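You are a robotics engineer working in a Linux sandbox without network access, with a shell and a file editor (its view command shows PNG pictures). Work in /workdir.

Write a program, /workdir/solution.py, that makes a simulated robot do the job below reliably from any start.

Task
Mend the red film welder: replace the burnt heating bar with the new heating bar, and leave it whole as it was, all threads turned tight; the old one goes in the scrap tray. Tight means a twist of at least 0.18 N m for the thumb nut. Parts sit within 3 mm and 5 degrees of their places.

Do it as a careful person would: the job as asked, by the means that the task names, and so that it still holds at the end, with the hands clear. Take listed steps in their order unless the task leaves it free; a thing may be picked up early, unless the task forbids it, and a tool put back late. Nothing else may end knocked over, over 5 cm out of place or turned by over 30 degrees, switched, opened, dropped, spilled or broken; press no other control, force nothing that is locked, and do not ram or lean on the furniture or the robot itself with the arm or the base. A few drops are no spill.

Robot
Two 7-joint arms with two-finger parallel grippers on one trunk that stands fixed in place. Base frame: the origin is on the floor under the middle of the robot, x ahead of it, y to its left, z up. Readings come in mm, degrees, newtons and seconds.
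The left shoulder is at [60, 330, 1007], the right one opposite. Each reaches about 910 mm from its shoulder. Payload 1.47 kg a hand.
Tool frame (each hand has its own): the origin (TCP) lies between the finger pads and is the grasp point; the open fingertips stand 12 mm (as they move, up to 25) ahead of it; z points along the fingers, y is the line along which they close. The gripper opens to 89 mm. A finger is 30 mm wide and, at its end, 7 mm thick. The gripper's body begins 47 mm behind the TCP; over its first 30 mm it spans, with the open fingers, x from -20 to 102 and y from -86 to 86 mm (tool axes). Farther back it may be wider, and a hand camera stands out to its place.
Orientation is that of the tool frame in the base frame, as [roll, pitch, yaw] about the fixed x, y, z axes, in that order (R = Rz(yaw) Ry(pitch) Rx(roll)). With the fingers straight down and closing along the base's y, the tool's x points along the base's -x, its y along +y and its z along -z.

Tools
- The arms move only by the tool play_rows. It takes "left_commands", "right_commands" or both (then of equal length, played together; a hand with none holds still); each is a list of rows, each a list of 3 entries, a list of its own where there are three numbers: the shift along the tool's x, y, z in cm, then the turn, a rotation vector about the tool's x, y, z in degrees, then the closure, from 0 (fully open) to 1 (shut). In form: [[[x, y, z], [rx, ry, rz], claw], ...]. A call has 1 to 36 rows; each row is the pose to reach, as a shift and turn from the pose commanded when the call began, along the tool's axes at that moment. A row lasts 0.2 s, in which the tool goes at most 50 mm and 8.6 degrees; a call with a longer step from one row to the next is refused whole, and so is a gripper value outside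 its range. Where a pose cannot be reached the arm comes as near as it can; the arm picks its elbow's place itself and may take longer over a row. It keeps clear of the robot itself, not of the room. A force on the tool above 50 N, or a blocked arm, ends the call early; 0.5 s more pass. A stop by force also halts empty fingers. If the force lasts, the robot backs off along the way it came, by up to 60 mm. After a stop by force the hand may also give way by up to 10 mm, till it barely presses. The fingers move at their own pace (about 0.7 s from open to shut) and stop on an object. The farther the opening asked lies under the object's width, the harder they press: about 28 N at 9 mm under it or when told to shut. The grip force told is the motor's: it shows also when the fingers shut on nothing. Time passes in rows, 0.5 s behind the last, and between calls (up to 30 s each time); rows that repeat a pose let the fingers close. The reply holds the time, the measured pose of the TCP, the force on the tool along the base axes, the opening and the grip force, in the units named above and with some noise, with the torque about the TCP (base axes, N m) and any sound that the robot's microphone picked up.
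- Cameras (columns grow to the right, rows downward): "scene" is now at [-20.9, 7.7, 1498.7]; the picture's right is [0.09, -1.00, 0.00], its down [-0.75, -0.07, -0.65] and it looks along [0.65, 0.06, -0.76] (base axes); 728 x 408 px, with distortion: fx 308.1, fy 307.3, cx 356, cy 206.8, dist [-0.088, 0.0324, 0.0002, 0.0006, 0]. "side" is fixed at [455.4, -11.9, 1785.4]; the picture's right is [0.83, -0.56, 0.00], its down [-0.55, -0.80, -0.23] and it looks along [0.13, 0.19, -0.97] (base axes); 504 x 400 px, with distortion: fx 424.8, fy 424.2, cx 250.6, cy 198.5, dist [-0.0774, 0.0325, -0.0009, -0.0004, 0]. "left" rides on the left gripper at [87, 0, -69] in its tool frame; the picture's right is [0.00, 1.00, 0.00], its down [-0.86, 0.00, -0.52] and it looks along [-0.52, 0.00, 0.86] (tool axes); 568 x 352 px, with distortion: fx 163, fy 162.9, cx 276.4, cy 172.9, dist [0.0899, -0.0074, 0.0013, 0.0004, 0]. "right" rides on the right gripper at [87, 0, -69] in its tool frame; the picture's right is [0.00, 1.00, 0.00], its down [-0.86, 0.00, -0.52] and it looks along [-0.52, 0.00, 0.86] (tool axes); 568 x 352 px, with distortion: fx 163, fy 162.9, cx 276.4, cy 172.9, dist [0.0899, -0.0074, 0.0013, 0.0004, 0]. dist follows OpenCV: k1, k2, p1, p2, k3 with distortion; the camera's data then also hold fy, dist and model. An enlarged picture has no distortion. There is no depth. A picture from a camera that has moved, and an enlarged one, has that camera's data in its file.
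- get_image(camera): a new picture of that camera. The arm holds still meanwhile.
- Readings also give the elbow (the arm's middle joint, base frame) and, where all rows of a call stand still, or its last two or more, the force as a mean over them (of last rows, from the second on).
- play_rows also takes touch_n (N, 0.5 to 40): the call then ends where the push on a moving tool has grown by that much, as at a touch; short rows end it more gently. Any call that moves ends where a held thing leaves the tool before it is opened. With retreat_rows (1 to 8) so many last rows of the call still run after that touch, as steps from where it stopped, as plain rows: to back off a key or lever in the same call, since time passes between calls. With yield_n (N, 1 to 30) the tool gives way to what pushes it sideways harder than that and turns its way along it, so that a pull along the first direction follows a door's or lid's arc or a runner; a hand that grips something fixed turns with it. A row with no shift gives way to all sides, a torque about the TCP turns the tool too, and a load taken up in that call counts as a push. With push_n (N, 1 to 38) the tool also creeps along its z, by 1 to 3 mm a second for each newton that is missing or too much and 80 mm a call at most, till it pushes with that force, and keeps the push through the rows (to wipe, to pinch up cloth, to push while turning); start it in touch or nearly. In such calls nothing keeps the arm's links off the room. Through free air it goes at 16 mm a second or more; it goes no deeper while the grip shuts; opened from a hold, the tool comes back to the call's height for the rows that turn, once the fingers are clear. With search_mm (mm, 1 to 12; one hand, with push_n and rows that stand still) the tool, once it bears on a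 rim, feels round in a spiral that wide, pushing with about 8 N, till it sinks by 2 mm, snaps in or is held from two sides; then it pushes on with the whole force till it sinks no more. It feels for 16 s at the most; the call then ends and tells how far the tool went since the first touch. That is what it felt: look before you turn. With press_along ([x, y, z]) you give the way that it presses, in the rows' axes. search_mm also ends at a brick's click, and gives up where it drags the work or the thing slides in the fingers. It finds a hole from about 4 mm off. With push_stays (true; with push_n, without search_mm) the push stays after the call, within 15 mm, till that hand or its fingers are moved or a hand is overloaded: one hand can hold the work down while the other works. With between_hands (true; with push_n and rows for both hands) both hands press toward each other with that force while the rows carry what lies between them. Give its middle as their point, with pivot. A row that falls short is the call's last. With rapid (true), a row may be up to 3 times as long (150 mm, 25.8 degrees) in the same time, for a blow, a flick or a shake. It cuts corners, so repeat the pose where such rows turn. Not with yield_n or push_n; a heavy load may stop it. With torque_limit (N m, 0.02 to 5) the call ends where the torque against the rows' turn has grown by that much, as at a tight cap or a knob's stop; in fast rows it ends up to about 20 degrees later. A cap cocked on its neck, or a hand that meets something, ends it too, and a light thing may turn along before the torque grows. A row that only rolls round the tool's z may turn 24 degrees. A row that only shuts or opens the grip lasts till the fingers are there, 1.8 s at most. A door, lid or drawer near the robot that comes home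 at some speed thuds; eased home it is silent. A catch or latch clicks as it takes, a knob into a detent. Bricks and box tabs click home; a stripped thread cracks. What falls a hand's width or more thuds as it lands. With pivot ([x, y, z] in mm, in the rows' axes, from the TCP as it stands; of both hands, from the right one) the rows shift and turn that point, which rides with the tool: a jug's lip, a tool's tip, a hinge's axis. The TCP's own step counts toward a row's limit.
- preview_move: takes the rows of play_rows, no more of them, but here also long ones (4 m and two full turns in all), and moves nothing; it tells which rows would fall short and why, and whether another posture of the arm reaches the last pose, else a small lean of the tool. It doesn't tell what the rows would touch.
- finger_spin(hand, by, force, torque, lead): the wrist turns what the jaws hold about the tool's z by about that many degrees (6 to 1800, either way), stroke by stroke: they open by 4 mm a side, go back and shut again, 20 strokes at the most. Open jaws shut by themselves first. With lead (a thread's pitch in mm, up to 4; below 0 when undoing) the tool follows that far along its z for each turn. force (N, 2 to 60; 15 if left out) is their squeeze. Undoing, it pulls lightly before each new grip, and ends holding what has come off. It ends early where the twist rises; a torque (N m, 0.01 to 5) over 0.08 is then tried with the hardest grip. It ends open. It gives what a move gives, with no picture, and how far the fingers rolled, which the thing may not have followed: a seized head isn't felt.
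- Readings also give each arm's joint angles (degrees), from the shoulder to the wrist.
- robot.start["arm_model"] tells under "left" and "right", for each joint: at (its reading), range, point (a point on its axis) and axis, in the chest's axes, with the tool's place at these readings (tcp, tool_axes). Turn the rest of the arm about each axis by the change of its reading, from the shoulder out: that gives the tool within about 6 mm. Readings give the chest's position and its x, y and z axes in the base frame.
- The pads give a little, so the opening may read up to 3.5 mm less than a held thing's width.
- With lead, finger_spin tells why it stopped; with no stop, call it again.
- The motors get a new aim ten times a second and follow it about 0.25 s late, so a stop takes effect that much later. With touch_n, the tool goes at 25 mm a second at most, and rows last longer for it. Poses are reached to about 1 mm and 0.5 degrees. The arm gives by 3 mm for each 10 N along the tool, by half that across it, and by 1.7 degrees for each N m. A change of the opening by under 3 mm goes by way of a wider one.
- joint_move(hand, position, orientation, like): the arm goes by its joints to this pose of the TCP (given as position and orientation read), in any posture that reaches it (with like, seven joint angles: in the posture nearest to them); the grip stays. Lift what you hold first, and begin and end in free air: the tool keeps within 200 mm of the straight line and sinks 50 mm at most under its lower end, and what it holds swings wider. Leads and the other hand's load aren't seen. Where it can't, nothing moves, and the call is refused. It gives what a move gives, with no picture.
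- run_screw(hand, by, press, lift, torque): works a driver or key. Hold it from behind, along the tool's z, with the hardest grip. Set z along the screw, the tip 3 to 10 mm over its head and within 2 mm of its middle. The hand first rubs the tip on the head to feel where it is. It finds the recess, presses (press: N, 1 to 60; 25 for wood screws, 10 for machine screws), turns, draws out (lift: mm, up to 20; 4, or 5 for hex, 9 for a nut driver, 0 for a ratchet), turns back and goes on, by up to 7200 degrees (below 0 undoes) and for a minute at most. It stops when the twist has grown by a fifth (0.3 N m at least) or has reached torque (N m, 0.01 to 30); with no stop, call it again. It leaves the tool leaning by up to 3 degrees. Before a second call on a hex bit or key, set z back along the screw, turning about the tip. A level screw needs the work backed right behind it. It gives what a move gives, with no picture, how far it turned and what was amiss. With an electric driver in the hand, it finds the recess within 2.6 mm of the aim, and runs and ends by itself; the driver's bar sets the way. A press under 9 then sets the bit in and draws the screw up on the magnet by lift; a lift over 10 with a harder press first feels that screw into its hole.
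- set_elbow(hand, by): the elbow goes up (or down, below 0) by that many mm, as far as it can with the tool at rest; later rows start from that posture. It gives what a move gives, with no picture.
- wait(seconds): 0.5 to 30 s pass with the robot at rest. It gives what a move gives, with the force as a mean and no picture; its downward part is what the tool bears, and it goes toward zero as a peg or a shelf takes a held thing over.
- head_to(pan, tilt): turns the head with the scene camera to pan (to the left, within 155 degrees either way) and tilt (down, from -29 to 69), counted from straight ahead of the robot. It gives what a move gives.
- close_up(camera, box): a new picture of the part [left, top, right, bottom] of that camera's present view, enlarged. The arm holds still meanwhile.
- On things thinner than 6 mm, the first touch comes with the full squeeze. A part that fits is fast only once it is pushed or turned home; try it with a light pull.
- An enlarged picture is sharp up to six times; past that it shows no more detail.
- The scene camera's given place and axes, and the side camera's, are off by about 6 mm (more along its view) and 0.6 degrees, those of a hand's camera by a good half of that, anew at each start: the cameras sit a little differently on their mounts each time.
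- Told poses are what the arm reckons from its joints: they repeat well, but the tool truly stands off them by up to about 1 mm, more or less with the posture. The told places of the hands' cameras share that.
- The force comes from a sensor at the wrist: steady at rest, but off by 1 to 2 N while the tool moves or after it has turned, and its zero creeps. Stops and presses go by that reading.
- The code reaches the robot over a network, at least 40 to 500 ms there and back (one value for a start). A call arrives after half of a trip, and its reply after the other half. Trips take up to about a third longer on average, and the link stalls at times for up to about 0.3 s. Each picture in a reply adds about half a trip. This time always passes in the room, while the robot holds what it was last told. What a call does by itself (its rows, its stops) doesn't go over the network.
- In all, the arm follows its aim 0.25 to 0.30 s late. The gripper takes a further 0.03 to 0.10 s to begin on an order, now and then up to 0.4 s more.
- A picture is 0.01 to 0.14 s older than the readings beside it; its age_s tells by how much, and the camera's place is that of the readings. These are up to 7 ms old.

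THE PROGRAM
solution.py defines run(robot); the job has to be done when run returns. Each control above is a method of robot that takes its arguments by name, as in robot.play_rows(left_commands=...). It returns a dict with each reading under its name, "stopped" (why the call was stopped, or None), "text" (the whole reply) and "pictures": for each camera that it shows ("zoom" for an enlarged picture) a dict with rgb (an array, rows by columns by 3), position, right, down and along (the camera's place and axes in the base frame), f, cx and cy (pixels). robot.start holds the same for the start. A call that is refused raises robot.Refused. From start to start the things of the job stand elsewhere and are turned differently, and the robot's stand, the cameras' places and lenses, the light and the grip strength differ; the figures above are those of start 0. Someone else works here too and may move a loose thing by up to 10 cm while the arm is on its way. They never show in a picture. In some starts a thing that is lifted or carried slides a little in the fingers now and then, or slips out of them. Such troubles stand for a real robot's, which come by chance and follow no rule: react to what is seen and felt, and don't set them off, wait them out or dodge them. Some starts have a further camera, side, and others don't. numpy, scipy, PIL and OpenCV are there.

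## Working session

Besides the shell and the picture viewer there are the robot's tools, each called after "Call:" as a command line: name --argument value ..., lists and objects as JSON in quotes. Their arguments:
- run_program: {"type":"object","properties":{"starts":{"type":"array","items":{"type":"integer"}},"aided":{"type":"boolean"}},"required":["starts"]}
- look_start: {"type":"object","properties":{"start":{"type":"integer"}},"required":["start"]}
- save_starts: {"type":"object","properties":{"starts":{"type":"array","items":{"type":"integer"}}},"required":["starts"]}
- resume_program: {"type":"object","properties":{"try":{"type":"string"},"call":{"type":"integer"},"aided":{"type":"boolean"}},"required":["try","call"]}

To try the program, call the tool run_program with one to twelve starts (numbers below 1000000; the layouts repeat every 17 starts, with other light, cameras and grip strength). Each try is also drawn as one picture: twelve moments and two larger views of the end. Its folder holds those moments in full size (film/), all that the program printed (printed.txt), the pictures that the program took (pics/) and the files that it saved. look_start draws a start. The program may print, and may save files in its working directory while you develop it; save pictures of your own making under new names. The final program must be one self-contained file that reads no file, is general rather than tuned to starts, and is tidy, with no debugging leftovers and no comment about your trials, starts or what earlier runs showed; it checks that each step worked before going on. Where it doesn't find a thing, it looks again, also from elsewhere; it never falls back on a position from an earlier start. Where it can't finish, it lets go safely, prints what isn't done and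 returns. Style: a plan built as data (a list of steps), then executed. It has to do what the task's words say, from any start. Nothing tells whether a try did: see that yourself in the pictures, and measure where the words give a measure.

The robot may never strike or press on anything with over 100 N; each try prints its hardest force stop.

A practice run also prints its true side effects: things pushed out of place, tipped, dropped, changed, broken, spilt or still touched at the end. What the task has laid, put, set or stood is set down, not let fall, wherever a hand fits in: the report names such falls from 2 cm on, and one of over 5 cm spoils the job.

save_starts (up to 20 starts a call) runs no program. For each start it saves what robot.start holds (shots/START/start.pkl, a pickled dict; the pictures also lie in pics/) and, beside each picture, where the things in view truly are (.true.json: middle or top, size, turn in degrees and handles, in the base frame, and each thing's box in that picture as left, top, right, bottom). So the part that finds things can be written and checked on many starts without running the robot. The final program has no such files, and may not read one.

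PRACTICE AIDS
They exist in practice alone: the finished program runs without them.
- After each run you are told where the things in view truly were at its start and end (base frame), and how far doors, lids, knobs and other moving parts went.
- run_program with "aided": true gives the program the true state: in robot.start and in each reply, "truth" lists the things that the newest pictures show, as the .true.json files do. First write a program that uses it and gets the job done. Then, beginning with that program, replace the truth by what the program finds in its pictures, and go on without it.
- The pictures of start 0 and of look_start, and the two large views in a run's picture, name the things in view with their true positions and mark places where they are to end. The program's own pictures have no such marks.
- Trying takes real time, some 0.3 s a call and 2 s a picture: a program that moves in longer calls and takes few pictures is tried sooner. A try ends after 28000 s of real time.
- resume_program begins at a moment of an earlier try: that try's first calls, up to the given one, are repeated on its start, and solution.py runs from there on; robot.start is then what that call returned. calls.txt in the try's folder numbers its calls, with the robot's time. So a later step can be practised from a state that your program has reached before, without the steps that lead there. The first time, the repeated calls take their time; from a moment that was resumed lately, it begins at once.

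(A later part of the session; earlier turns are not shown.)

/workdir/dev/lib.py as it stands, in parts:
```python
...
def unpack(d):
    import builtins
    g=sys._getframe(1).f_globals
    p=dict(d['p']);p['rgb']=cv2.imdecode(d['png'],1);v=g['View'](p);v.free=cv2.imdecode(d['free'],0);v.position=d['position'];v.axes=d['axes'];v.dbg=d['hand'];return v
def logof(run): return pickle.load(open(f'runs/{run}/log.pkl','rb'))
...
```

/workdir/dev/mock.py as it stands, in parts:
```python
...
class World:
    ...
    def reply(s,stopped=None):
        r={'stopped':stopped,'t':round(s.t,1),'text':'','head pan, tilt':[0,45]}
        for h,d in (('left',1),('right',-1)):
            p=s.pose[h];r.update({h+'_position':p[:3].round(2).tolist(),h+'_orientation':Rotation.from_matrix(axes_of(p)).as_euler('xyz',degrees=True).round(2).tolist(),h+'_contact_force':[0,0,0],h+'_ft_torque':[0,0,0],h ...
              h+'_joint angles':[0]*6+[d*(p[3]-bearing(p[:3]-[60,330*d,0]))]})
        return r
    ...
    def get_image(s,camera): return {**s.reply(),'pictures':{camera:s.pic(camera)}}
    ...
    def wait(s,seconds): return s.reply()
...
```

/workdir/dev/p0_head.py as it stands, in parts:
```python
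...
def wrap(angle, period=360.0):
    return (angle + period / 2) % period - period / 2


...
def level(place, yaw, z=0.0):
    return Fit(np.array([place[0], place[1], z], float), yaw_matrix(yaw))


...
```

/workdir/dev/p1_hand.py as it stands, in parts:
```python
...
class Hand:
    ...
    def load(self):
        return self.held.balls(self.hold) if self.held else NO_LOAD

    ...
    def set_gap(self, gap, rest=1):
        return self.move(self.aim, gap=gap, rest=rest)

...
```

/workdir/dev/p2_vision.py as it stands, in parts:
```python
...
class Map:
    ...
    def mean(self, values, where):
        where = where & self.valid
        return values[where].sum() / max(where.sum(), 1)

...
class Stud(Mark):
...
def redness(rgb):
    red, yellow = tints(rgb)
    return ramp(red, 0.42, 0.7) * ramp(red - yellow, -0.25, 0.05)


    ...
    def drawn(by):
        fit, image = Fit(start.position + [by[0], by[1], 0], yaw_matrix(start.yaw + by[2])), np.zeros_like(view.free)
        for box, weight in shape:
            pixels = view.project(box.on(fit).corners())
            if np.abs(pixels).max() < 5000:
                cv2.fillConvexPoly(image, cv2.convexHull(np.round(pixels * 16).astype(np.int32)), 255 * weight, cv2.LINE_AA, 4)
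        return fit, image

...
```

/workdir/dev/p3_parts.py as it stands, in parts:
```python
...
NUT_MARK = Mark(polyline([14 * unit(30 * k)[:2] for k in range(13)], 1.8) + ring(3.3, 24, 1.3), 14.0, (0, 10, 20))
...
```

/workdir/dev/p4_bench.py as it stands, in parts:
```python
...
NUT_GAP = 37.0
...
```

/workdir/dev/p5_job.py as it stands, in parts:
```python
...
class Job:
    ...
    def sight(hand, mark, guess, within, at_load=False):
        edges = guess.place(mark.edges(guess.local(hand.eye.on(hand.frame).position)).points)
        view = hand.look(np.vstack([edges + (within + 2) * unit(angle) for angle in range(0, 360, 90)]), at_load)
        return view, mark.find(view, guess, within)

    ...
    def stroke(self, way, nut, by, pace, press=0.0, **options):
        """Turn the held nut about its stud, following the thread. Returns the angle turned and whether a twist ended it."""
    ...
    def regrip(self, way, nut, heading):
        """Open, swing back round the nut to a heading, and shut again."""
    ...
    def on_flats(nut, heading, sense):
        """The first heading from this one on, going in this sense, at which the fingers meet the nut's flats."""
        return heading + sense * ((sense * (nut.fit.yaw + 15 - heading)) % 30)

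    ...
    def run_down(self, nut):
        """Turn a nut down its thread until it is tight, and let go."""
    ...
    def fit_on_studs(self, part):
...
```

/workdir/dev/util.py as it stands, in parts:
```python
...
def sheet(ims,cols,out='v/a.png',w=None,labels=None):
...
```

```bash
cd /workdir; cat dev/lib.py dev/ed.py; cat tr.sh resume.sh holds.sh slips.sh; head -60 runs/017_start3/trace.txt | cut -c1-220
```

```text
import sys;sys.path.insert(0,'.')
from dev.util import *
import json,time
def load(*parts):
    g=sys._getframe(1).f_globals
    for p in parts: exec(compile(open(f'dev/{p}.py').read(),f'dev/{p}.py','exec'),g)
def truth_of(s):
    T={}
    for f in glob.glob(f'shots/{s%17}/pics/*.true.json')+glob.glob(f'shots/{s%17+17}/pics/*.true.json'):
        for t in json.load(open(f))['things']:
            if 'centre' in t: T[t['name']]=t
    return T
def unpack(d):
    import builtins
    g=sys._getframe(1).f_globals
    p=dict(d['p']);p['rgb']=cv2.imdecode(d['png'],1);v=g['View'](p);v.free=cv2.imdecode(d['free'],0);v.position=d['position'];v.axes=d['axes'];v.dbg=d['hand'];return v
def logof(run): return pickle.load(open(f'runs/{run}/log.pkl','rb'))
def drawn(v,outline=None,fits=(),crop=None,scale=1,mask=True):
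    im=v.rgb.copy()
    if mask: im[v.free==0]=im[v.free==0]*0.6+np.array([0,0,60])
    im=cv2.resize(im,None,fx=scale,fy=scale,interpolation=cv2.INTER_CUBIC)
    for f,c in zip(fits,[(0,255,0),(255,0,255),(0,255,255),(255,255,0)]*3):
        for p in (v.project(f.place(outline.points))+0.5)*scale-0.5:
            if abs(p).max()<5000: cv2.circle(im,(int(round(p[0])),int(round(p[1]))),1,c,-1)
    if crop:
        c=((v.project(fits[0].position)+0.5)*scale).astype(int);r=int(crop*v.scale_at(fits[0].position)*scale)
        im=np.pad(im,((2*r,2*r),(2*r,2*r),(0,0)))[max(0,c[1]+r):c[1]+3*r,max(0,c[0]+r):c[0]+3*r]
    return im
def sub(path, old, new, count=1):
    s=open(path).read()
    assert s.count(old)>=1, (path, old[:60])
    open(path,'w').write(s.replace(old,new,count))
def cut(path, a, b, new):
    s=open(path).read(); i=s.index(a); j=s.index(b,i) if b else len(s)
    open(path,'w').write(s[:i]+new+s[j:])
G='dev/p0_head.py'; H='dev/p1_hand.py'; V='dev/p2_vision.py'; P='dev/p3_parts.py'; B='dev/p4_bench.py'; J='dev/p5_job.py'; D='dev/p9_debug.py'
#!/bin/sh
# tr.sh RUN FROMSTEP [lines] : compact trace
awk -v s="STEP $2 " 'index($0,s){on=1} on' runs/$1/trace.txt | grep -v "${4:-truth\|< look_from\|< fetch\|> look_from}" | sed 's/  */ /g; s/ t0.0 s0.00\/0.00//g; s/Fit//g; s/\[ /[/g; s/ \]/]/g; s/stopped in row/row/; s/\[\., \., /[/; s/ T \[.*\] *$//' | cut -c1-190 | head -${3:-60}
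#!/bin/sh
# resume.sh RUN STEP [STOP] [hook file]
cd /workdir; python3 - "$@" <<'X'
import pickle,sys,base64
s=pickle.load(open(f'runs/{sys.argv[1]}/states.pkl','rb'))[int(sys.argv[2])]
if len(sys.argv)>3: s['stop']=int(sys.argv[3])
open('/tmp/resume.py','w').write('import base64\nRESUME = pickle.loads(base64.b64decode(%r))\n'%base64.b64encode(pickle.dumps(s)))
print('call',s['call'])
X
./build.sh dev/p9_debug.py /tmp/resume.py $4
#!/bin/sh
# holds.sh RUNS... : how held parts sat in the fingers, and slips
cd /workdir; python3 - "$@" <<'X'
import sys,re
for run in sys.argv[1:]:
    out=[]
    for l in open(f'runs/{run}/trace.txt'):
        m=re.search(r'HELD (\S+) (.*)',l)
        if m: out.append(m[1]+m[2])
    print(run,' '.join(out))
X
#!/bin/sh
cd /workdir; for r in "$@"; do python3 - $r <<'X'
import sys,re
L=open(f'runs/{sys.argv[1]}/trace.txt').read().split('\n')
for i,l in enumerate(L):
    if 'left the tool' in l:
        j=max(k for k in range(i) if '> lift' in L[k]); name=re.search(r'lift \[\w+, ([^,]*)',L[j])[1]
        p0=[re.search(r'(\[[^\]]*\]) \[',x)[1] for x in L[j-4:j] if re.search(r' c\d+ ',x)][-1:]
        key='nut' if 'nut' in name else name
        tr=[x.split('truth')[1] for x in L[i+1:i+12] if 'truth' in x and key in x][:2]
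        print(sys.argv[1],name,'lift at',L[j].split()[0],p0,'| stop',l.split()[0],re.search(r'n\d+',l)[0],re.search(r'(\[[^\]]*\]) \[',l)[1],re.search(r'row \d+',l)[0],'|',tr)
X
done
    0.0           truth red film welder [721.0, 186.0, 785.0] -79.0 0
    0.0           truth new heating bar [722.0, -192.0, 754.0] -89.0 0
    0.0           truth bar cover [727.0, 156.0, 796.0] -79.0 0
    0.0           truth thumb nut [710.0, 250.0, 807.0] -79.0 0
    0.0           truth thumb nut [744.0, 63.0, 807.0] -79.0 0
    0.0           truth burnt heating bar [727.0, 156.0, 788.0] -79.0 0
    0.0           truth film welder arm [687.0, 371.0, 962.0] None None
    0.0           truth scrap tray [574.0, 349.0, 752.0] -89.0 0
    0.0 STEP 0 call 2
    0.0 > survey []
    0.0   > draw_back []
    2.5     c3 l n8  [299.8, 480.4, 1059.5] [-179.8, -0.1, -89.8] g88.9/0 F [-0.4, 0.0, 0.7] T [-0.05, -0.02, -0.02]  
    5.1     c4 r n9  [299.4, -480.2, 1059.5] [179.8, -0.1, 90.1] g88.9/0 F [0.4, -0.5, -0.3] T [0.07, 0.06, 0.01]  
    5.1   > find_furniture []
    5.1     #0 find_welder [., [ 676.56   93.94 1502.8 ], 650] -> Fit([734.86 159.12   0.  ] y-78.7 t0.0 s0.77/1.00) 
    5.1     #1 find_board [., [734.86 159.12   0.  ]] -> Fit([687.55 101.08   0.  ] y91.6 t0.0 s0.70/1.00) 
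    5.1     #2 find_welder [., [734.86 159.12   0.  ], 60, -78.67] -> Fit([731.64 159.42   0.  ] y-79.6 t0.0 s0.79/1.00) 
    5.1     #3 find_board [., [734.86 159.12   0.  ]] -> Fit([686.74 100.68   0.  ] y91.7 t0.0 s0.70/1.00) 
    5.1     #4 find_tray [., [686.74 100.68   0.  ], 450] -> Fit([580.89 352.87   0.  ] y91.4 t0.0 s0.86/1.00) 
    5.1   < find_furniture  -> . cpu 2.3
    5.1   > scene_guesses [new heating bar, 750.00]
    5.1     #5 search_part [., new heating bar, [686.74 100.68   0.  ], 440, 758.00] -> [Fit([ 726.93 -186.84  757.38] y91.8 t0.0 s0.83/1.00), Fit([ 726.06 -185.44  758.22] y91.8 t0.0 s0.83/1.00), Fit([ 703.89 -179.01  7
    5.1     #6 search_part [., new heating bar, [ 726.93 -186.84  757.38], 70, 758.00] -> [Fit([ 725.93 -185.86  758.04] y91.7 t0.0 s0.84/1.00), Fit([ 725.96 -186.    758.  ] y91.6 t0.0 s0.83/1.00), Fit([ 725.88 -185.9  
    5.1     #7 search_part [., new heating bar, [ 726.06 -185.44  758.22], 70, 758.00] -> [Fit([ 726.24 -186.07  757.75] y91.6 t0.0 s0.83/1.00), Fit([ 725.94 -186.03  758.03] y91.7 t0.0 s0.83/1.00), Fit([ 726.05 -185.84 
    5.1   < scene_guesses  -> [Fit([ 725.93 -185.86  758.04] y91.7 t0.0 s0.84/1.00), Fit([ 726.24 -186.07  757.75] y91.6 t0.0 s0.83/1.00)] cpu 6.6
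    5.1   #8 find_rails [., Fit([ 725.93 -185.86  758.  ] y-88.3 t0.0 s0.00/0.00)] -> Fit([ 619.8  -182.91    0.  ] y1.7 t0.0 s0.60/0.00) 
    5.1 STEP 1 call 10
    5.1 > prepare []
    5.1   < plan_strokes [outer thumb nut, [left, right]] -> [left, 14, -81, 39] 
    5.1   > calibrate [left, outer thumb nut]
    5.1     > refind_welder [left]
    5.1       > look_from_above [left, [[708.1  287.27 784.  ]
 [753.19  42.39 784.  ]], 170]
   17.1         c11 l n9  [667.3, 180.3, 954.2] [-179.9, -0.1, -13.6] g88.9/0 F [-0.3, -0.1, 0.1] T [-0.07, 0.02, -0.03]  
   17.1           truth welder repair board [685.0, 92.0, 740.0] -89.0 0
   17.1           truth film welder leaflet [1004.0, 62.0, 863.0] -92.0 0
   17.1       < look_from_above  -> . 
   17.1       #9 find_welder [., [731.64 159.42   0.  ], 150, -79.57] -> Fit([715.53 200.25   0.  ] y-79.1 t0.0 s0.74/1.00) 
   17.1       > look_from_above [left, [[691.   327.91 784.  ]
 [737.99  83.38 784.  ]], 210]
   18.7         c13 l n2  [649.9, 218.1, 994.3] [180.0, 0.1, -11.0] g88.9/0 F [-0.2, -0.2, 0.0] T [-0.05, 0.03, -0.02]  
   18.7       < look_from_above  -> . 
   18.7       #10 find_welder [., [715.53 200.25   0.  ], 150, -79.12] -> Fit([709.45 231.42   0.  ] y-78.6 t0.0 s0.68/1.00) 
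   18.7       > look_from_above [left, [[683.71 358.84 784.  ]
 [733.02 114.77 784.  ]], 190]
   20.1         c15 l n2  [643.3, 246.4, 972.9] [-179.9, 0.1, -8.1] g88.9/0 F [-0.5, -0.2, 0.6] T [-0.06, -0.02, -0.03]  
   20.1       < look_from_above  -> . 
   20.1       #11 find_welder [., [709.45 231.42   0.  ], 150, -78.58] -> Fit([707.86 238.39   0.  ] y-77.9 t0.0 s0.63/1.00) 
   22.8     c17 l n8  [691.4, 321.8, 879.6] [-179.2, 2.1, -111.1] g69.8/0 F [-1.1, -10.1, 11.7] T [1.34, -0.35, -0.21]  
   22.8           truth red film welder [730.0, 188.0, 790.0] -80.0 11
   22.8           truth bar cover [738.0, 158.0, 801.0] -80.0 11
   22.8           truth thumb nut [722.0, 252.0, 811.0] -80.0 11
   22.8           truth thumb nut [757.0, 65.0, 811.0] -80.0 11
   22.8           truth burnt heating bar [736.0, 158.0, 793.0] -80.0 11
   22.8           truth film welder arm [729.0, 378.0, 964.0] None None
   22.8     #12 find [., ., Fit([687.93 331.27 814.  ] y102.1 t0.0 s0.00/0.00), 20] -> Fit([702.71 339.93 812.05] y107.2 t0.0 s0.43/1.00) 
   24.8     c19 l n6  [723.5, 408.0, 879.0] [178.5, 0.1, -39.6] g69.8/0 F [0.8, -8.5, 5.4] T [0.52, 0.03, -0.08]  
   24.8           truth red film welder [754.0, 291.0, 791.0] -65.0 12
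   24.8           truth bar cover [769.0, 265.0, 801.0] -65.0 12
   24.8           truth thumb nut [731.0, 352.0, 812.0] -65.0 12
```

```bash
cd /workdir; ./py <<'E'
from dev.lib import *
load('p0_head','p2_vision','p1_hand','p3_parts')
L=logof('017_start3')
ims=[]
for i in (9,10,11):
    v=unpack(L[i][2][0]); 
    ims+= [drawn(v), np.dstack([redness(v.rgb)*255*v.free]*3).astype(np.uint8)]
sheet(ims,2)
E
```

```text
(no output)
```

View /workdir/v/a.png

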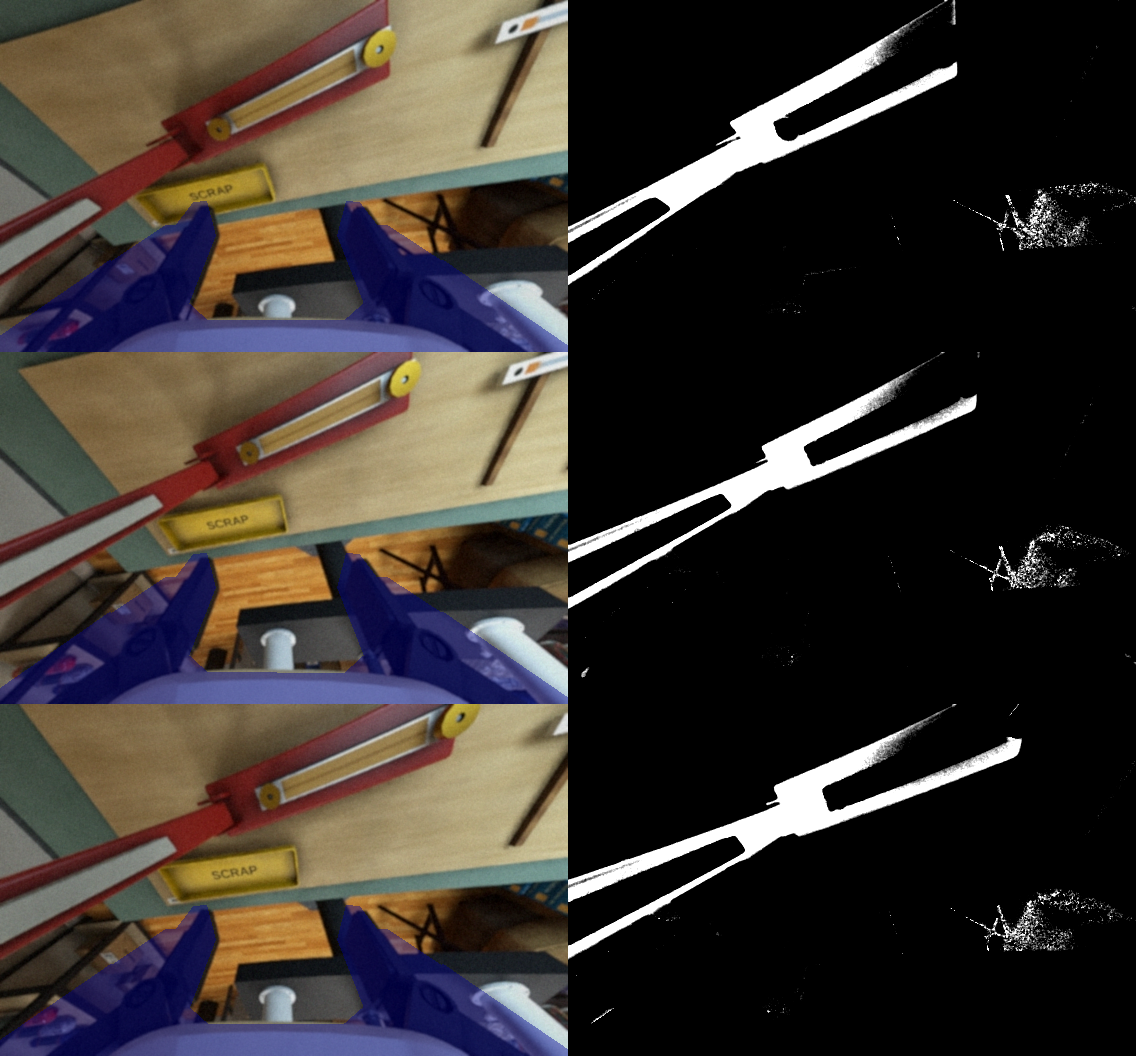

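```bash
cd /workdir; ./slips.sh $(cd runs; ls -d 016_* 017_*); ./holds.sh $(cd runs; ls -d 016_* 017_*); cat dev/util.py; cat build.sh
```

```text
016_start13 bar cover lift at 315.6 ['[734.8, 186.7, 817.9]'] | stop 321.9 n8 [612.1, 160.8, 815.4] row 8 | [' bar cover [645.0, 171.0, 744.0] -93.0 0']
016_start6 bar cover lift at 280.7 ['[713.2, 205.3, 820.3]'] | stop 287.4 n17 [604.1, -88.1, 864.9] row 13 | [' bar cover [610.0, 7.0, 750.0] -91.0 29']
017_start10 burnt heating bar lift at 488.5 ['[725.9, 120.2, 810.8]'] | stop 491.1 n8 [725.7, 119.3, 843.0] row 8 | []
017_start11 bar cover lift at 393.9 ['[733.8, 122.1, 819.6]'] | stop 416.3 n24 [670.1, 481.6, 867.1] row 19 | [' bar cover [669.0, 483.0, 744.0] -74.0 0']
017_start16 thumb nut at the hinge lift at 359.2 ['[718.1, 221.8, 835.7]'] | stop 362.6 n1 [717.8, 221.5, 876.5] row 1 | [' thumb nut [721.0, 206.0, 814.0] 17.0 90']
017_start4 bar cover lift at 297.4 ['[708.4, -153.1, 818.1]'] | stop 303.6 n11 [684.9, -290.7, 865.0] row 7 | [' bar cover [689.0, -186.0, 788.0] -74.0 0']
017_start7 bar cover lift at 567.4 ['[579.4, -225.5, 778.9]'] | stop 572.7 n14 [602.9, -124.6, 871.6] row 7 | [' bar cover [558.0, -228.0, 750.0] -119.0 4']
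017_start8 outer thumb nut lift at 138.8 ['[711.0, 56.4, 834.8]'] | stop 141.3 n8 [711.2, 56.5, 865.3] row 8 | [' thumb nut [711.0, 57.0, 813.0] 146.0 0']
017_start8 thumb nut at the hinge lift at 297.4 ['[726.1, 246.1, 833.7]'] | stop 304.1 n18 [585.7, 295.2, 868.8] row 9 | [' thumb nut [623.0, 213.0, 747.0] 39.0 0']
016_start0 
016_start1 
016_start13 
016_start2 
016_start6 
016_start9 
017_start10 outer[-2.7 -0.8  0.2] t0.1 bar:unseen burnt:unseen bar:unseen bar:unseen
017_start11 thumb[ 0.9  0.1 -6.5] t0.1 bar:unseen new:unseen new:unseen thumb[ 0.6 -0.  -3.6] t0.0
017_start12 new:unseen new[-0.2  0.3 -4.6] t3.7 thumb[-1.6 -0.3 -1.4] t0.0 outer[ 0.3 -0.  -2.7] t0.0
017_start14 burnt[ 0.1 -0.  -1.6] t0.5
017_start15 outer[1.5 0.6 2.4] t0.0 thumb[ 0.3  0.2 -2.8] t0.0 outer[-1.6 -0.3 -1.6] t0.0 outer[4.5 1.4 0.1] t0.1
017_start16 
017_start2 outer[-2.6 -0.5 -3.3] t0.1 burnt:unseen new[-7.7  0.4 -0.7] t2.3 new:unseen new:unseen new:unseen new:unseen new:unseen
017_start3 
017_start4 thumb[-0.1  0.1  1.7] t0.1
017_start5 bar:unseen new:unseen new:unseen bar:unseen bar:unseen
017_start7 bar:unseen bar:unseen bar:unseen
017_start8 bar:unseen bar:unseen bar:unseen new[ 0.1  0.  -1.8] t0.2
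import pickle,numpy as np,cv2,glob,sys
from PIL import Image,ImageDraw
np.set_printoptions(precision=2,suppress=True,linewidth=220)
def sheet(ims,cols,out='v/a.png',w=None,labels=None):
    ims=[Image.fromarray(np.clip(i,0,255).astype(np.uint8)).convert('RGB') for i in ims]
    if w: ims=[i.resize((w,int(i.height*w/i.width)),Image.LANCZOS) for i in ims]
    W=max(i.width for i in ims);H=max(i.height for i in ims)
    S=Image.new('RGB',(W*cols,H*((len(ims)+cols-1)//cols)))
    for k,i in enumerate(ims):
        if labels: ImageDraw.Draw(i).text((2,2),str(labels[k]),fill=(0,255,0))
        S.paste(i,(k%cols*W,k//cols*H))
    S.save(out)
#!/bin/sh
cd /workdir && cat dev/p0_head.py dev/p1_hand.py dev/p2_vision.py dev/p3_parts.py dev/p4_bench.py dev/p5_job.py "$@" > solution.py && python3 -m py_compile solution.py && wc -l solution.py
```

```bash
cd /workdir; for s in 2 5 7 8 10 11; do echo == $s; grep -B8 "unseen" runs/017_start$s/trace.txt | grep "find\|sightings\|unseen" | head -12 | sed 's/  */ /g; s/Fit//g' | cut -c1-170; done
```

```text
== 2
 496.0 #28 find [., ., ([589.75 538.75 791.58] y87.4 t0.4 s0.00/0.00), 6] -> ([589.18 533.12 790.36] y87.3 t0.4 s0.72/0.35) 
 496.0 #29 find [., ., ([581.14 348.94 791.58] y-92.6 t0.4 s0.00/0.00), 6] -> ([580.24 346.21 789.27] y-92.9 t0.4 s0.92/1.00) 
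 496.0 #30 find [., ., ([589.44 538.96 791.86] y87.4 t0.3 s0.00/0.00), 25] -> ([606.35 522.58 792.91] y87.4 t0.3 s0.58/0.76) 
 496.0 #31 find [., ., ([580.77 349.16 791.72] y-92.6 t0.3 s0.00/0.00), 25] -> ([580.26 346.13 789.23] y-93.0 t0.3 s0.92/1.00) 
 496.0 HELD burnt :unseen
 591.6 sightings [([748.41 140.68 0.31] y-76.6 t0.0 s0.00/0.00), 0.01]
 591.6 #42 find [., ., ([797.55 86.79 861.86] y-31.7 t0.2 s0.00/0.00), 6] -> ([795.76 88.29 864.74] y-31.4 t0.2 s0.58/0.79) 
 591.6 #43 find [., ., ([635.92 186.66 862.57] y148.3 t0.2 s0.00/0.00), 6] -> ([640.63 183.05 863.45] y148.5 t0.2 s0.73/1.00) 
 591.6 #44 find [., ., ([797.55 86.78 861.98] y-31.7 t0.2 s0.00/0.00), 25] -> ([778. 99.22 865.65] y-31.5 t0.2 s0.56/1.00) 
 591.6 #45 find [., ., ([635.92 186.66 862.67] y148.3 t0.2 s0.00/0.00), 25] -> ([640.8 182.94 863.61] y148.6 t0.2 s0.73/1.00) 
 591.6 HELD new :unseen
 648.2 sightings [([748.3 140.56 0.2 ] y-76.6 t0.0 s0.00/0.00), 0.01]
== 5
 311.4 #23 find [., ., ([ 583.26 -292.69 798.68] y-88.4 t0.2 s0.00/0.00), 6] -> ([ 583.83 -292.21 797.35] y-88.3 t0.2 s0.92/0.44) 
 311.4 #24 find [., ., ([ 577.95 -102.77 798.02] y91.6 t0.2 s0.00/0.00), 6] -> ([ 578.33 -100.53 796.73] y91.6 t0.2 s0.95/1.00) 
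 311.4 #25 find [., ., ([ 583.49 -292.17 796.52] y-88.4 t0.2 s0.00/0.00), 25] -> ([ 583.27 -271.62 797.78] y-88.4 t0.2 s0.58/1.00) 
 311.4 #26 find [., ., ([ 578.16 -102.24 795.87] y91.6 t0.2 s0.00/0.00), 25] -> ([ 578.25 -101.29 797.18] y91.8 t0.2 s0.96/1.00) 
 311.4 HELD bar :unseen
 417.8 sightings [([710.78 111.82 0.45] y-109.5 t0.0 s0.00/0.00), 0.01]
 417.8 #47 find [., ., ([600.75 72.58 861.22] y-154.5 t0.3 s0.00/0.00), 6] -> ([600.56 72.07 861.04] y-154.2 t0.3 s0.99/0.46) 
 417.8 #48 find [., ., ([772.22 154.42 860.57] y25.5 t0.3 s0.00/0.00), 6] -> ([771.86 154.88 862.05] y25.8 t0.3 s0.99/1.00) 
 417.8 #49 find [., ., ([600.74 72.49 861.11] y-154.5 t0.3 s0.00/0.00), 25] -> ([600.34 72.04 860.92] y-154.3 t0.3 s0.99/0.46) 
 417.8 #50 find [., ., ([772.21 154.32 860.43] y25.5 t0.3 s0.00/0.00), 25] -> ([771.83 154.85 862.14] y25.7 t0.3 s0.99/1.00) 
 417.8 HELD new :unseen
 434.6 #51 find [., ., ([678.74 22.17 791.29] y-109.6 t0.3 s0.00/0.00), 6] -> ([678.82 22.59 792.27] y-109.3 t0.3 s0.95/0.46) 
== 7
 410.1 #22 find [., ., ([ 581.67 -322.13 798.27] y-88.8 t0.1 s0.00/0.00), 6] -> ([ 582.45 -322.75 796.42] y-88.5 t0.1 s0.86/1.00) 
 410.1 #23 find [., ., ([ 577.81 -132.17 797.94] y91.2 t0.1 s0.00/0.00), 6] -> ([ 606.88 -160.09 797.94] y91.2 t0.1 s0.00/0.00) 
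 410.1 #24 find [., ., ([ 581.72 -321.94 798.44] y-88.8 t0.1 s0.00/0.00), 25] -> ([ 582.52 -322.7 797.21] y-88.5 t0.1 s0.90/1.00) 
 410.1 #25 find [., ., ([ 577.88 -131.98 798.06] y91.2 t0.1 s0.00/0.00), 25] -> ([ 578.02 -156.2 796.24] y91.4 t0.1 s0.67/0.31) 
 410.1 HELD bar :unseen
 616.6 sightings [([720.46 95.53 -0.39] y-89.1 t0.0 s0.00/0.00), 0.01]
 616.6 #66 find [., ., ([735.53 36.21 861.87] y-44.2 t0.3 s0.00/0.00), 6] -> ([736.28 35.14 859.62] y-44.4 t0.3 s0.75/1.00) 
 616.6 #67 find [., ., ([599.28 168.63 861.03] y135.8 t0.3 s0.00/0.00), 6] -> ([603.85 165.18 862.24] y134.7 t0.3 s0.74/0.06) 
 616.6 #68 find [., ., ([735.51 36.38 862. ] y-44.2 t0.3 s0.00/0.00), 25] -> ([736.01 35.34 860.14] y-44.3 t0.3 s0.83/1.00) 
 616.6 #69 find [., ., ([599.25 168.79 861.16] y135.8 t0.3 s0.00/0.00), 25] -> ([614.53 154.19 859.78] y135.6 t0.3 s0.44/0.68) 
 616.6 HELD bar :unseen
 628.1 #70 find [., ., ([722.42 0.53 802.38] y-89.0 t0.2 s0.00/0.00), 6] -> ([721.71 0.8 806.97] y-89.3 t0.2 s0.81/1.00) 
== 8
 332.9 #29 find [., ., ([ 563.98 -273.63 796.22] y-88.3 t0.2 s0.00/0.00), 6] -> ([ 563.93 -273.61 791.01] y-88.3 t0.2 s0.99/0.10) 
 332.9 #30 find [., ., ([558.35 -83.71 796.88] y91.7 t0.2 s0.00/0.00), 6] -> ([558.33 -83.6 797.04] y91.7 t0.2 s0.81/1.00) 
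 332.9 #31 find [., ., ([ 563.94 -273.1 796.38] y-88.3 t0.2 s0.00/0.00), 25] -> ([ 563.46 -253.14 791.68] y-88.4 t0.2 s0.59/0.77) 
 332.9 #32 find [., ., ([558.29 -83.19 797.04] y91.7 t0.2 s0.00/0.00), 25] -> ([558.44 -83.69 797.23] y91.7 t0.2 s0.81/1.00) 
 332.9 HELD bar :unseen
 343.9 #33 find [., ., ([543.77 -8.24 789.42] y-87.8 t0.5 s0.00/0.00), 6] -> ([542.57 -2.57 789.09] y-88.0 t0.5 s0.51/0.19) 
 343.9 #34 find [., ., ([536.47 181.62 791.08] y92.2 t0.5 s0.00/0.00), 6] -> ([536.23 181.89 790.26] y92.3 t0.5 s0.79/1.00) 
 343.9 #35 find [., ., ([543.42 -8.32 789.03] y-87.8 t0.6 s0.00/0.00), 25] -> ([542.48 16.62 784.48] y-87.8 t0.6 s0.58/0.84) 
 343.9 #36 find [., ., ([536.17 181.53 790.73] y92.2 t0.6 s0.00/0.00), 25] -> ([536.21 182. 790.31] y92.3 t0.6 s0.80/1.00) 
 343.9 HELD bar :unseen
 352.1 #37 find [., ., ([542.67 -39.01 786.15] y-88.3 t0.4 s0.00/0.00), 6] -> ([542.55 -33.5 781.18] y-88.3 t0.4 s0.70/0.27) 
 352.1 #38 find [., ., ([537.03 150.91 787.48] y91.7 t0.4 s0.00/0.00), 6] -> ([537.39 152.02 787.46] y91.8 t0.4 s0.73/1.00) 
== 10
 470.0 #23 find [., ., ([572.69 -86.43 788.26] y-91.4 t0.1 s0.00/0.00), 6] -> ([572.42 -86.39 786.08] y-91.1 t0.1 s0.99/0.40) 
 470.0 #24 find [., ., ([577.33 103.51 788.26] y88.6 t0.1 s0.00/0.00), 6] -> ([576.91 103.52 787.61] y88.8 t0.1 s0.93/1.00) 
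 470.0 #25 find [., ., ([572.52 -86.47 788.3 ] y-91.4 t0.2 s0.00/0.00), 25] -> ([572.85 -73.19 786.5 ] y-91.3 t0.2 s0.57/0.77) 
 470.0 #26 find [., ., ([577.09 103.47 788.05] y88.6 t0.2 s0.00/0.00), 25] -> ([576.95 103.55 787.68] y88.8 t0.2 s0.94/1.00) 
 470.0 HELD bar :unseen
 518.7 #36 find [., ., ([565.89 202.19 792.39] y-92.4 t0.2 s0.00/0.00), 6] -> ([565.84 201.9 791.26] y-92.3 t0.2 s0.99/0.46) 
 518.7 #37 find [., ., ([573.85 392.02 792.73] y87.6 t0.2 s0.00/0.00), 6] -> ([573.29 393.23 791.3 ] y87.7 t0.2 s0.98/1.00) 
 518.7 #38 find [., ., ([565.79 202.03 792.32] y-92.3 t0.2 s0.00/0.00), 25] -> ([566.39 215.01 791.25] y-92.2 t0.2 s0.61/0.86) 
 518.7 #39 find [., ., ([573.48 391.88 792.53] y87.7 t0.2 s0.00/0.00), 25] -> ([573.28 393.03 791.41] y87.7 t0.2 s0.96/1.00) 
 518.7 sightings [([570.09 310.44 791.16] y-92.3 t3.9 s0.00/0.00), 0.01]
 518.7 HELD burnt :unseen
 650.2 sightings [([731.92 101.3 0.25] y-72.3 t0.0 s0.00/0.00), 0.01]
== 11
 404.4 #23 find [., ., ([597.37 515.97 787.42] y-178.0 t0.1 s0.00/0.00), 6] -> ([594.43 516.22 782.79] y-178.3 t0.1 s0.95/1.00) 
 404.4 #24 find [., ., ([787.25 522.6 787.09] y2.0 t0.1 s0.00/0.00), 6] -> ([787.48 522.9 783.51] y2.0 t0.1 s0.80/0.81) 
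 404.4 sightings [([692.04 519.52 786.82] y-178.0 t1.6 s0.00/0.00), 0.02]
 404.4 #25 find [., ., ([597.54 516.46 787.98] y-178.0 t0.1 s0.00/0.00), 25] -> ([594.57 516.22 783.04] y-178.4 t0.1 s0.95/1.00) 
 404.4 #26 find [., ., ([787.43 522.97 787.74] y2.0 t0.1 s0.00/0.00), 25] -> ([787.25 522.89 783.67] y1.9 t0.1 s0.83/0.81) 
 404.4 sightings [([691.77 519.53 787.27] y-178.0 t1.9 s0.00/0.00), 0.01]
 404.4 HELD bar :unseen
 496.0 #44 find [., ., ([773.08 59.95 862.27] y-48.1 t0.3 s0.00/0.00), 6] -> ([771.37 62.59 864.31] y-47.7 t0.3 s0.58/1.00) 
 496.0 #45 find [., ., ([646.3 201.47 863.41] y131.9 t0.3 s0.00/0.00), 6] -> ([641.3 207.31 856.4 ] y132.1 t0.3 s0.76/0.79) 
 496.0 #46 find [., ., ([773.07 59.96 862.28] y-48.1 t0.3 s0.00/0.00), 25] -> ([776.99 57.77 853.12] y-47.8 t0.3 s0.71/1.00) 
 496.0 #47 find [., ., ([646.29 201.47 863.41] y131.9 t0.3 s0.00/0.00), 25] -> ([642.63 206. 856.69] y132.1 t0.3 s0.70/0.79) 
 496.0 sightings [([709.41 132.03 862.34] y-47.9 t0.9 s0.00/0.00), 0.06]
```

```bash
cd /workdir; for s in 2 5 7 12; do echo == $s; grep -B3 -A9 "> tighten" runs/017_start$s/trace.txt | grep -v "truth\|find\|on_flats" | sed 's/  */ /g; s/Fit//g; s/stopped in //' | cut -c1-230 | tail -12; done; cat runs/017_start2/printed.txt | tail -20; ls runs/017_start2
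```

```text
== 2
 942.7 < tighten -> True 
 944.2 c334 l n2 [724.9, 233.7, 827.6] [179.9, -0.2, 35.4] g43.3/0 F [0.16, -0.08, -0.08] T [-0.01, 0.03, 0.0] 
 945.7 c335 l n3 [724.8, 233.9, 866.5] [179.9, -0.1, 35.4] g43.3/0 F [0.1, 0.0, -0.5] T [0.0, 0.02, 0.0] 
--
 1185.4 c410 l n12 {'torque_limit': 0.16} [766.6, 48.3, 830.6] [180.0, -25.9, 7.3] g27.2/28 F [-0.5, 1.0, 0.2] T [-0.18, -0.03, -0.27] STOP row 5 (left hand): the torque grew by the amount asked; the 
 1185.4 > tighten [[left, 26, -77, 33], outer thumb nut]
 1187.0 c411 l n2 [766.6, 48.3, 830.6] [-180.0, -25.9, 7.6] g43.3/0 F [-0.08, 0.04, 0.08] T [0.0, 0.0, 0.0] 
 1190.1 c413 l n4 [765.7, 48.4, 831.7] [179.8, -26.0, 7.0] g26.7/28 F [0.21, -0.71, 0.22] T [-0.02, -0.03, -0.06] 
 1191.7 c414 l n15 {'torque_limit': 0.34} [765.8, 48.9, 831.7] [179.7, -26.1, 1.2] g27.2/28 F [0.2, -0.6, 0.6] T [-0.07, 0.01, -0.25] STOP row 3 (left hand): the torque grew by the amount asked; the 
 1191.7 < tighten -> True 
 1193.3 c415 l n2 [765.7, 48.9, 831.6] [179.7, -26.1, 1.3] g43.3/0 F [0.09, -0.09, 0.16] T [0.01, 0.03, 0.0] 
 1194.8 c416 l n3 [766.2, 48.6, 871.5] [179.7, -26.1, 1.3] g43.3/0 F [-0.1, -0.1, 0.1] T [0.02, -0.01, 0.01] 
== 5
 669.8 c272 l n3 [740.3, 201.5, 868.2] [180.0, 0.2, -61.9] g43.2/0 F [0.1, 0.5, -0.4] T [-0.09, 0.02, -0.01] 
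 669.8 < run_down -> left 
--
 849.6 c332 l n22 {'torque_limit': 0.16} [669.8, 23.7, 827.8] [179.9, 0.1, 65.4] g26.6/28 F [0.7, -0.2, 0.1] T [0.09, 0.17, -0.18] STOP row 4 (left hand): the torque grew by the amount asked; the 
 849.6 > tighten [[left, 0, -162, 108], outer thumb nut]
 851.1 c333 l n2 [669.8, 23.7, 827.8] [179.9, 0.1, 65.6] g43.2/0 F [0.19, -0.04, -0.3] T [-0.01, 0.04, 0.0] 
 854.3 c335 l n5 [670.1, 24.1, 828.9] [-179.9, 0.1, 36.3] g27.4/28 F [-0.22, 0.27, -0.24] T [0.12, 0.1, 0.02] 
 856.2 c336 l n15 {'torque_limit': 0.34} [669.9, 24.0, 828.9] [-179.9, 0.0, 28.6] g27.4/28 F [0.1, 0.2, 0.6] T [0.01, -0.04, -0.16] STOP row 4 (left hand): the torque grew by the amount asked; the 
 856.2 < tighten -> True 
 857.7 c337 l n2 [669.9, 24.0, 828.8] [-179.9, 0.0, 29.2] g43.2/0 F [-0.19, -0.02, 0.14] T [0.02, -0.02, -0.01] 
 859.2 c338 l n3 [670.0, 24.3, 868.2] [-179.9, 0.0, 29.3] g43.2/0 F [0.2, 0.0, 0.0] T [-0.01, 0.03, 0.0] 
 859.2 < run_down -> left 
== 7
 792.4 < tighten -> True 
 793.7 c330 l n2 [719.3, 191.6, 827.1] [-179.9, 0.0, 23.2] g43.1/0 F [-0.22, -0.1, -0.2] T [0.01, -0.03, -0.01] 
--
 1012.7 c405 l n12 {'torque_limit': 0.16} [719.4, 1.4, 831.3] [180.0, -20.0, -6.9] g26.7/28 F [-0.8, 0.8, 1.3] T [0.03, 0.0, -0.2] STOP row 5 (left hand): the torque grew by the amount asked; the 
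 1012.7 > tighten [[left, 20, -91, 39], outer thumb nut]
 1014.0 c406 l n2 [719.5, 1.3, 831.2] [-179.9, -20.0, -6.3] g43.1/0 F [-0.27, 0.21, 0.09] T [0.01, -0.07, 0.0] 
 1018.5 c408 l n7 [719.6, 2.6, 831.2] [179.9, -19.9, -36.1] g27.3/28 F [0.38, -0.84, 0.84] T [0.17, -0.04, -0.01] 
 1020.5 c409 l n15 {'torque_limit': 0.34} [718.9, 3.1, 831.0] [179.8, -20.3, -44.5] g27.3/28 F [0.6, -1.1, 1.0] T [-0.08, 0.06, -0.02] STOP row 4 (left hand): the torque grew by the amount asked; the 
 1020.5 < tighten -> True 
 1022.6 c410 l n2 [719.4, 2.2, 832.9] [179.8, -20.3, -44.5] g43.7/0 F [-0.39, 0.04, 0.27] T [-0.08, -0.02, -0.01] 
 1024.1 c411 l n3 [719.1, 2.9, 872.9] [179.8, -20.4, -44.5] g43.7/0 F [-0.2, 0.2, 0.5] T [-0.02, -0.01, 0.0] 
 1024.1 < run_down -> left 
== 12
 575.1 c256 l n3 [676.7, 132.6, 866.1] [-180.0, -0.2, 25.6] g43.1/0 F [0.0, -0.1, -0.1] T [0.02, 0.01, 0.0] 
 575.1 < run_down -> left cpu 1.5
--
 709.9 c308 r n14 [686.3, -57.4, 827.8] [179.9, 0.2, 138.0] g27.3/28 F [-0.54, -0.57, 0.18] T [-0.01, 0.05, 0.01] 
 711.3 c309 r n22 {'torque_limit': 0.16} [686.2, -57.0, 827.8] [179.9, 0.2, 119.8] g27.3/28 F [-0.7, 0.4, 0.4] T [-0.08, 0.01, -0.14] STOP row 4 (right hand): the torque grew by the amount asked; th 
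 711.3 > tighten [[right, 0, -111, 159], outer thumb nut]
 712.6 c310 r n2 [686.4, -57.3, 827.9] [179.9, 0.2, 120.4] g43.1/0 F [-0.15, 0.17, -0.04] T [0.0, -0.01, 0.0] 
 715.6 c312 r n5 [686.3, -58.3, 828.2] [179.9, 0.2, 90.9] g27.3/28 F [-0.17, -0.35, 0.08] T [0.0, -0.09, -0.04] 
 717.6 c313 r n15 {'torque_limit': 0.34} [686.2, -57.8, 828.2] [180.0, 0.1, 81.6] g27.3/28 F [0.5, -0.5, 0.0] T [-0.09, -0.03, -0.11] STOP row 4 (right hand): the torque grew by the amount asked; th 
 717.6 < tighten -> True 
 718.9 c314 r n2 [686.2, -57.8, 828.2] [-180.0, 0.1, 82.2] g43.1/0 F [0.09, -0.2, 0.02] T [0.02, 0.0, -0.01] 
 720.3 c315 r n3 [686.5, -58.3, 867.7] [179.9, 0.1, 82.2] g43.1/0 F [0.1, 0.0, 0.2] T [0.0, 0.0, 0.0] 
fit the new heating bar: the new heating bar does not go over the studs
The welder is mended.
t=1204
calls.txt
film
film.png
log.pkl
pics
printed.txt
solution.py
states.pkl
trace.txt
```

```bash
cd /workdir; mkdir -p /tmp/h; cat > /tmp/h/twist.py <<'E'
def HOOK(job):
    nut = job.bench.outer_nut
    def reads(hand, n=5):
        out = []
        for _ in range(n):
            r = job.robot.wait(seconds=0.5); out.append(r[hand.name + '_ft_torque'][2])
        return out
    def tighten(way, nut):
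        hand = way.hand
        hand.set_gap(NUT_GAP + 6)
        print('open', reads(hand))
        _, fit = job.sight(hand, NUT_MARK, nut.fit, 3)
        nut.fit = level(nut.fit.position, fit.yaw, nut.fit.position[2]); print('yaw', wrap(fit.yaw, 30))
        job.regrip(way, nut, job.on_flats(nut, np.clip(hand.aim[3], way.low + 80, way.high), -1))
        print('shut', reads(hand))
        for k in range(9):
            job.stroke(way, nut, -2, 3.0)
            r = reads(hand, 4); print('%.1f' % hand.pose[3], r, '%.2f' % np.mean(r))
            if np.mean(r) < -0.33: break
        hand.set_gap(NUT_GAP + 6)
        print('open', reads(hand))
        _, fit = job.sight(hand, NUT_MARK, nut.fit, 3)
        nut.fit = level(nut.fit.position, fit.yaw, nut.fit.position[2]); print('yaw', wrap(fit.yaw, 30))
        job.regrip(way, nut, job.on_flats(nut, hand.aim[3] - 10, 1))
        for k in range(9):
            job.stroke(way, nut, 2, 3.0)
            r = reads(hand, 4); print('back %.1f' % hand.pose[3], r, '%.2f' % np.mean(r))
        return True
    job.tighten = tighten
    job.fit_on_studs(nut); job.run_down(nut)
E
./resume.sh 017_start7 9 10 /tmp/h/twist.py; grep -n "STEP" runs/017_start7/trace.txt | tail -4; sed -n '1,3p' runs/017_start7/calls.txt
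```

```text
call 335
2039 solution.py
539:  575.5 STEP 7 call 239
620:  632.1 STEP 8 call 276
748:  800.5 STEP 9 call 335
902: 1027.8 STEP 10 call 415
1 0.2 s get_image
2 0.4 s get_image
3 3.8 s play_rows
```

Call:
resume_program --try "017_start7" --call 335 --aided true

```text
start 7: the program ran to its end; ended at 1145 s after 183 calls; force stops 0; side effects: none; picture: runs/018_start7/film.png
truly, at the start (base frame, mm): red film welder middle [720.0, 126.0, 785.0], turned -89.0 degrees; new heating bar middle [724.0, -229.0, 754.0], turned -90.0 degrees; bar cover middle [720.0, 96.0, 796.0], turned -89.0 degrees; thumb nut middle [719.0, 191.0, 807.0], turned -89.0 degrees; thumb nut middle [722.0, 1.0, 807.0], turned -89.0 degrees; burnt heating bar middle [720.0, 96.0, 788.0], turned -89.0 degrees; scrap tray top [585.0, 315.0, 744.0], turned -90.0 degrees; film welder arm middle [717.0, 314.0, 962.0], turned to 112.0 degrees (shut 0.0, open 112.0); scrap tray middle [585.0, 315.0, 752.0], turned -90.0 degrees; welder repair board middle [692.0, 55.0, 740.0], turned -90.0 degrees
truly, at the end (base frame, mm): red film welder middle [719.0, 126.0, 785.0], turned -89.0 degrees; new heating bar middle [720.0, 96.0, 788.0], turned -89.0 degrees; bar cover middle [720.0, 97.0, 796.0], turned -90.0 degrees; thumb nut middle [719.0, 191.0, 807.0], turned -51.0 degrees; thumb nut middle [721.0, 1.0, 807.0], turned 137.0 degrees; burnt heating bar middle [583.0, 318.0, 748.0], turned -90.0 degrees; scrap tray top [585.0, 315.0, 744.0], turned -90.0 degrees; welder repair board middle [692.0, 56.0, 740.0], turned -90.0 degrees; film welder leaflet middle [994.0, 40.0, 863.0], turned -94.0 degrees; film welder arm middle [717.0, 314.0,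 962.0], turned to 112.0 degrees (shut 0.0, open 112.0); scrap tray middle [585.0, 315.0, 752.0], turned -90.0 degrees
truly, parts that move: film welder arm turns from 0 (shut) to 112 (open) degrees: 112 at the start, 112 to 112 on the way, 112 at the end
open [-0.01, -0.01, 0.0, 0.01, 0.02]
yaw 11.980967884859972
shut [-0.03, -0.01, 0.0, 0.01, -0.01]
-33.9 [0.1, 0.09, 0.09, 0.08] 0.09
-35.8 [0.17, 0.12, 0.09, 0.09] 0.12
-37.7 [0.16, 0.09, 0.1, 0.11] 0.11
-39.7 [0.17, 0.13, 0.13, 0.15] 0.15
-41.8 [0.13, 0.11, 0.11, 0.1] 0.11
-43.6 [0.21, 0.11, 0.11, 0.12] 0.14
-45.7 [0.2, 0.15, 0.13, 0.14] 0.15
-47.5 [0.27, 0.17, 0.09, 0.16] 0.17
-50.0 [0.18, 0.15, 0.18, 0.11] 0.15
open [0.02, 0.01, 0.03, 0.02, 0.02]
yaw 0.8424565092788825
back -42.1 [-0.2, -0.03, -0.06, -0.02] -0.08
back -40.2 [-0.08, -0.05, -0.05, -0.03] -0.05
back -38.2 [-0.1, -0.04, -0.07, -0.01] -0.06
back -36.1 [-0.04, -0.05, -0.05, 0.0] -0.04
back -34.0 [-0.08, -0.01, 0.0, 0.02] -0.02
back -32.0 [-0.06, -0.03, 0.0, -0.02] -0.03
back -30.0 [-0.05, -0.05, -0.03, -0.02] -0.04
back -27.8 [-0.02, 0.01, -0.02, -0.05] -0.02
back -25.8 [-0.03, -0.01, 0.0, -0.01] -0.01
The welder is mended.
t=1144
```

```bash
cd /workdir; cat > /tmp/h/twist.py <<'E'
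def HOOK(job):
    nut = job.bench.outer_nut
    def reads(hand, n=3):
        out = []
        for _ in range(n):
            r = job.robot.wait(seconds=0.5); out.append(r[hand.name + '_ft_torque'][2])
        return out
    def yaw(way):
        hand = way.hand
        hand.set_gap(NUT_GAP + 6)
        z = reads(hand, 1)
        _, fit = job.sight(hand, NUT_MARK, nut.fit, 3)
        nut.fit = level(nut.fit.position, fit.yaw, nut.fit.position[2])
        print('open', z, 'yaw %.1f' % wrap(fit.yaw, 30), 'truth', [t.get('yaw') for t in job.robot.get_image(camera=hand.name).get('truth', []) if 'nut' in t['name']])
    def tighten(way, nut):
        hand = way.hand
        yaw(way)
        for rounds in range(3):
            job.regrip(way, nut, job.on_flats(nut, np.clip(hand.aim[3] + 20, way.low + 80, way.high), -1))
            for k in range(6):
                job.stroke(way, nut, -5, 2.5); first = hand.reply[hand.name + '_ft_torque'][2]
                r = reads(hand); print('%.1f' % hand.pose[3], first, r, 'gap', hand.gap)
            yaw(way)
        job.regrip(way, nut, job.on_flats(nut, way.low, 1))
        for k in range(12):
            job.stroke(way, nut, 5, 2.5); first = hand.reply[hand.name + '_ft_torque'][2]
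            r = reads(hand, 2); print('back %.1f' % hand.pose[3], first, r)
        yaw(way)
        return True
    job.tighten = tighten
    job.fit_on_studs(nut); job.run_down(nut)
E
./resume.sh 017_start7 9 10 /tmp/h/twist.py
```

```text
call 335
2040 solution.py
```

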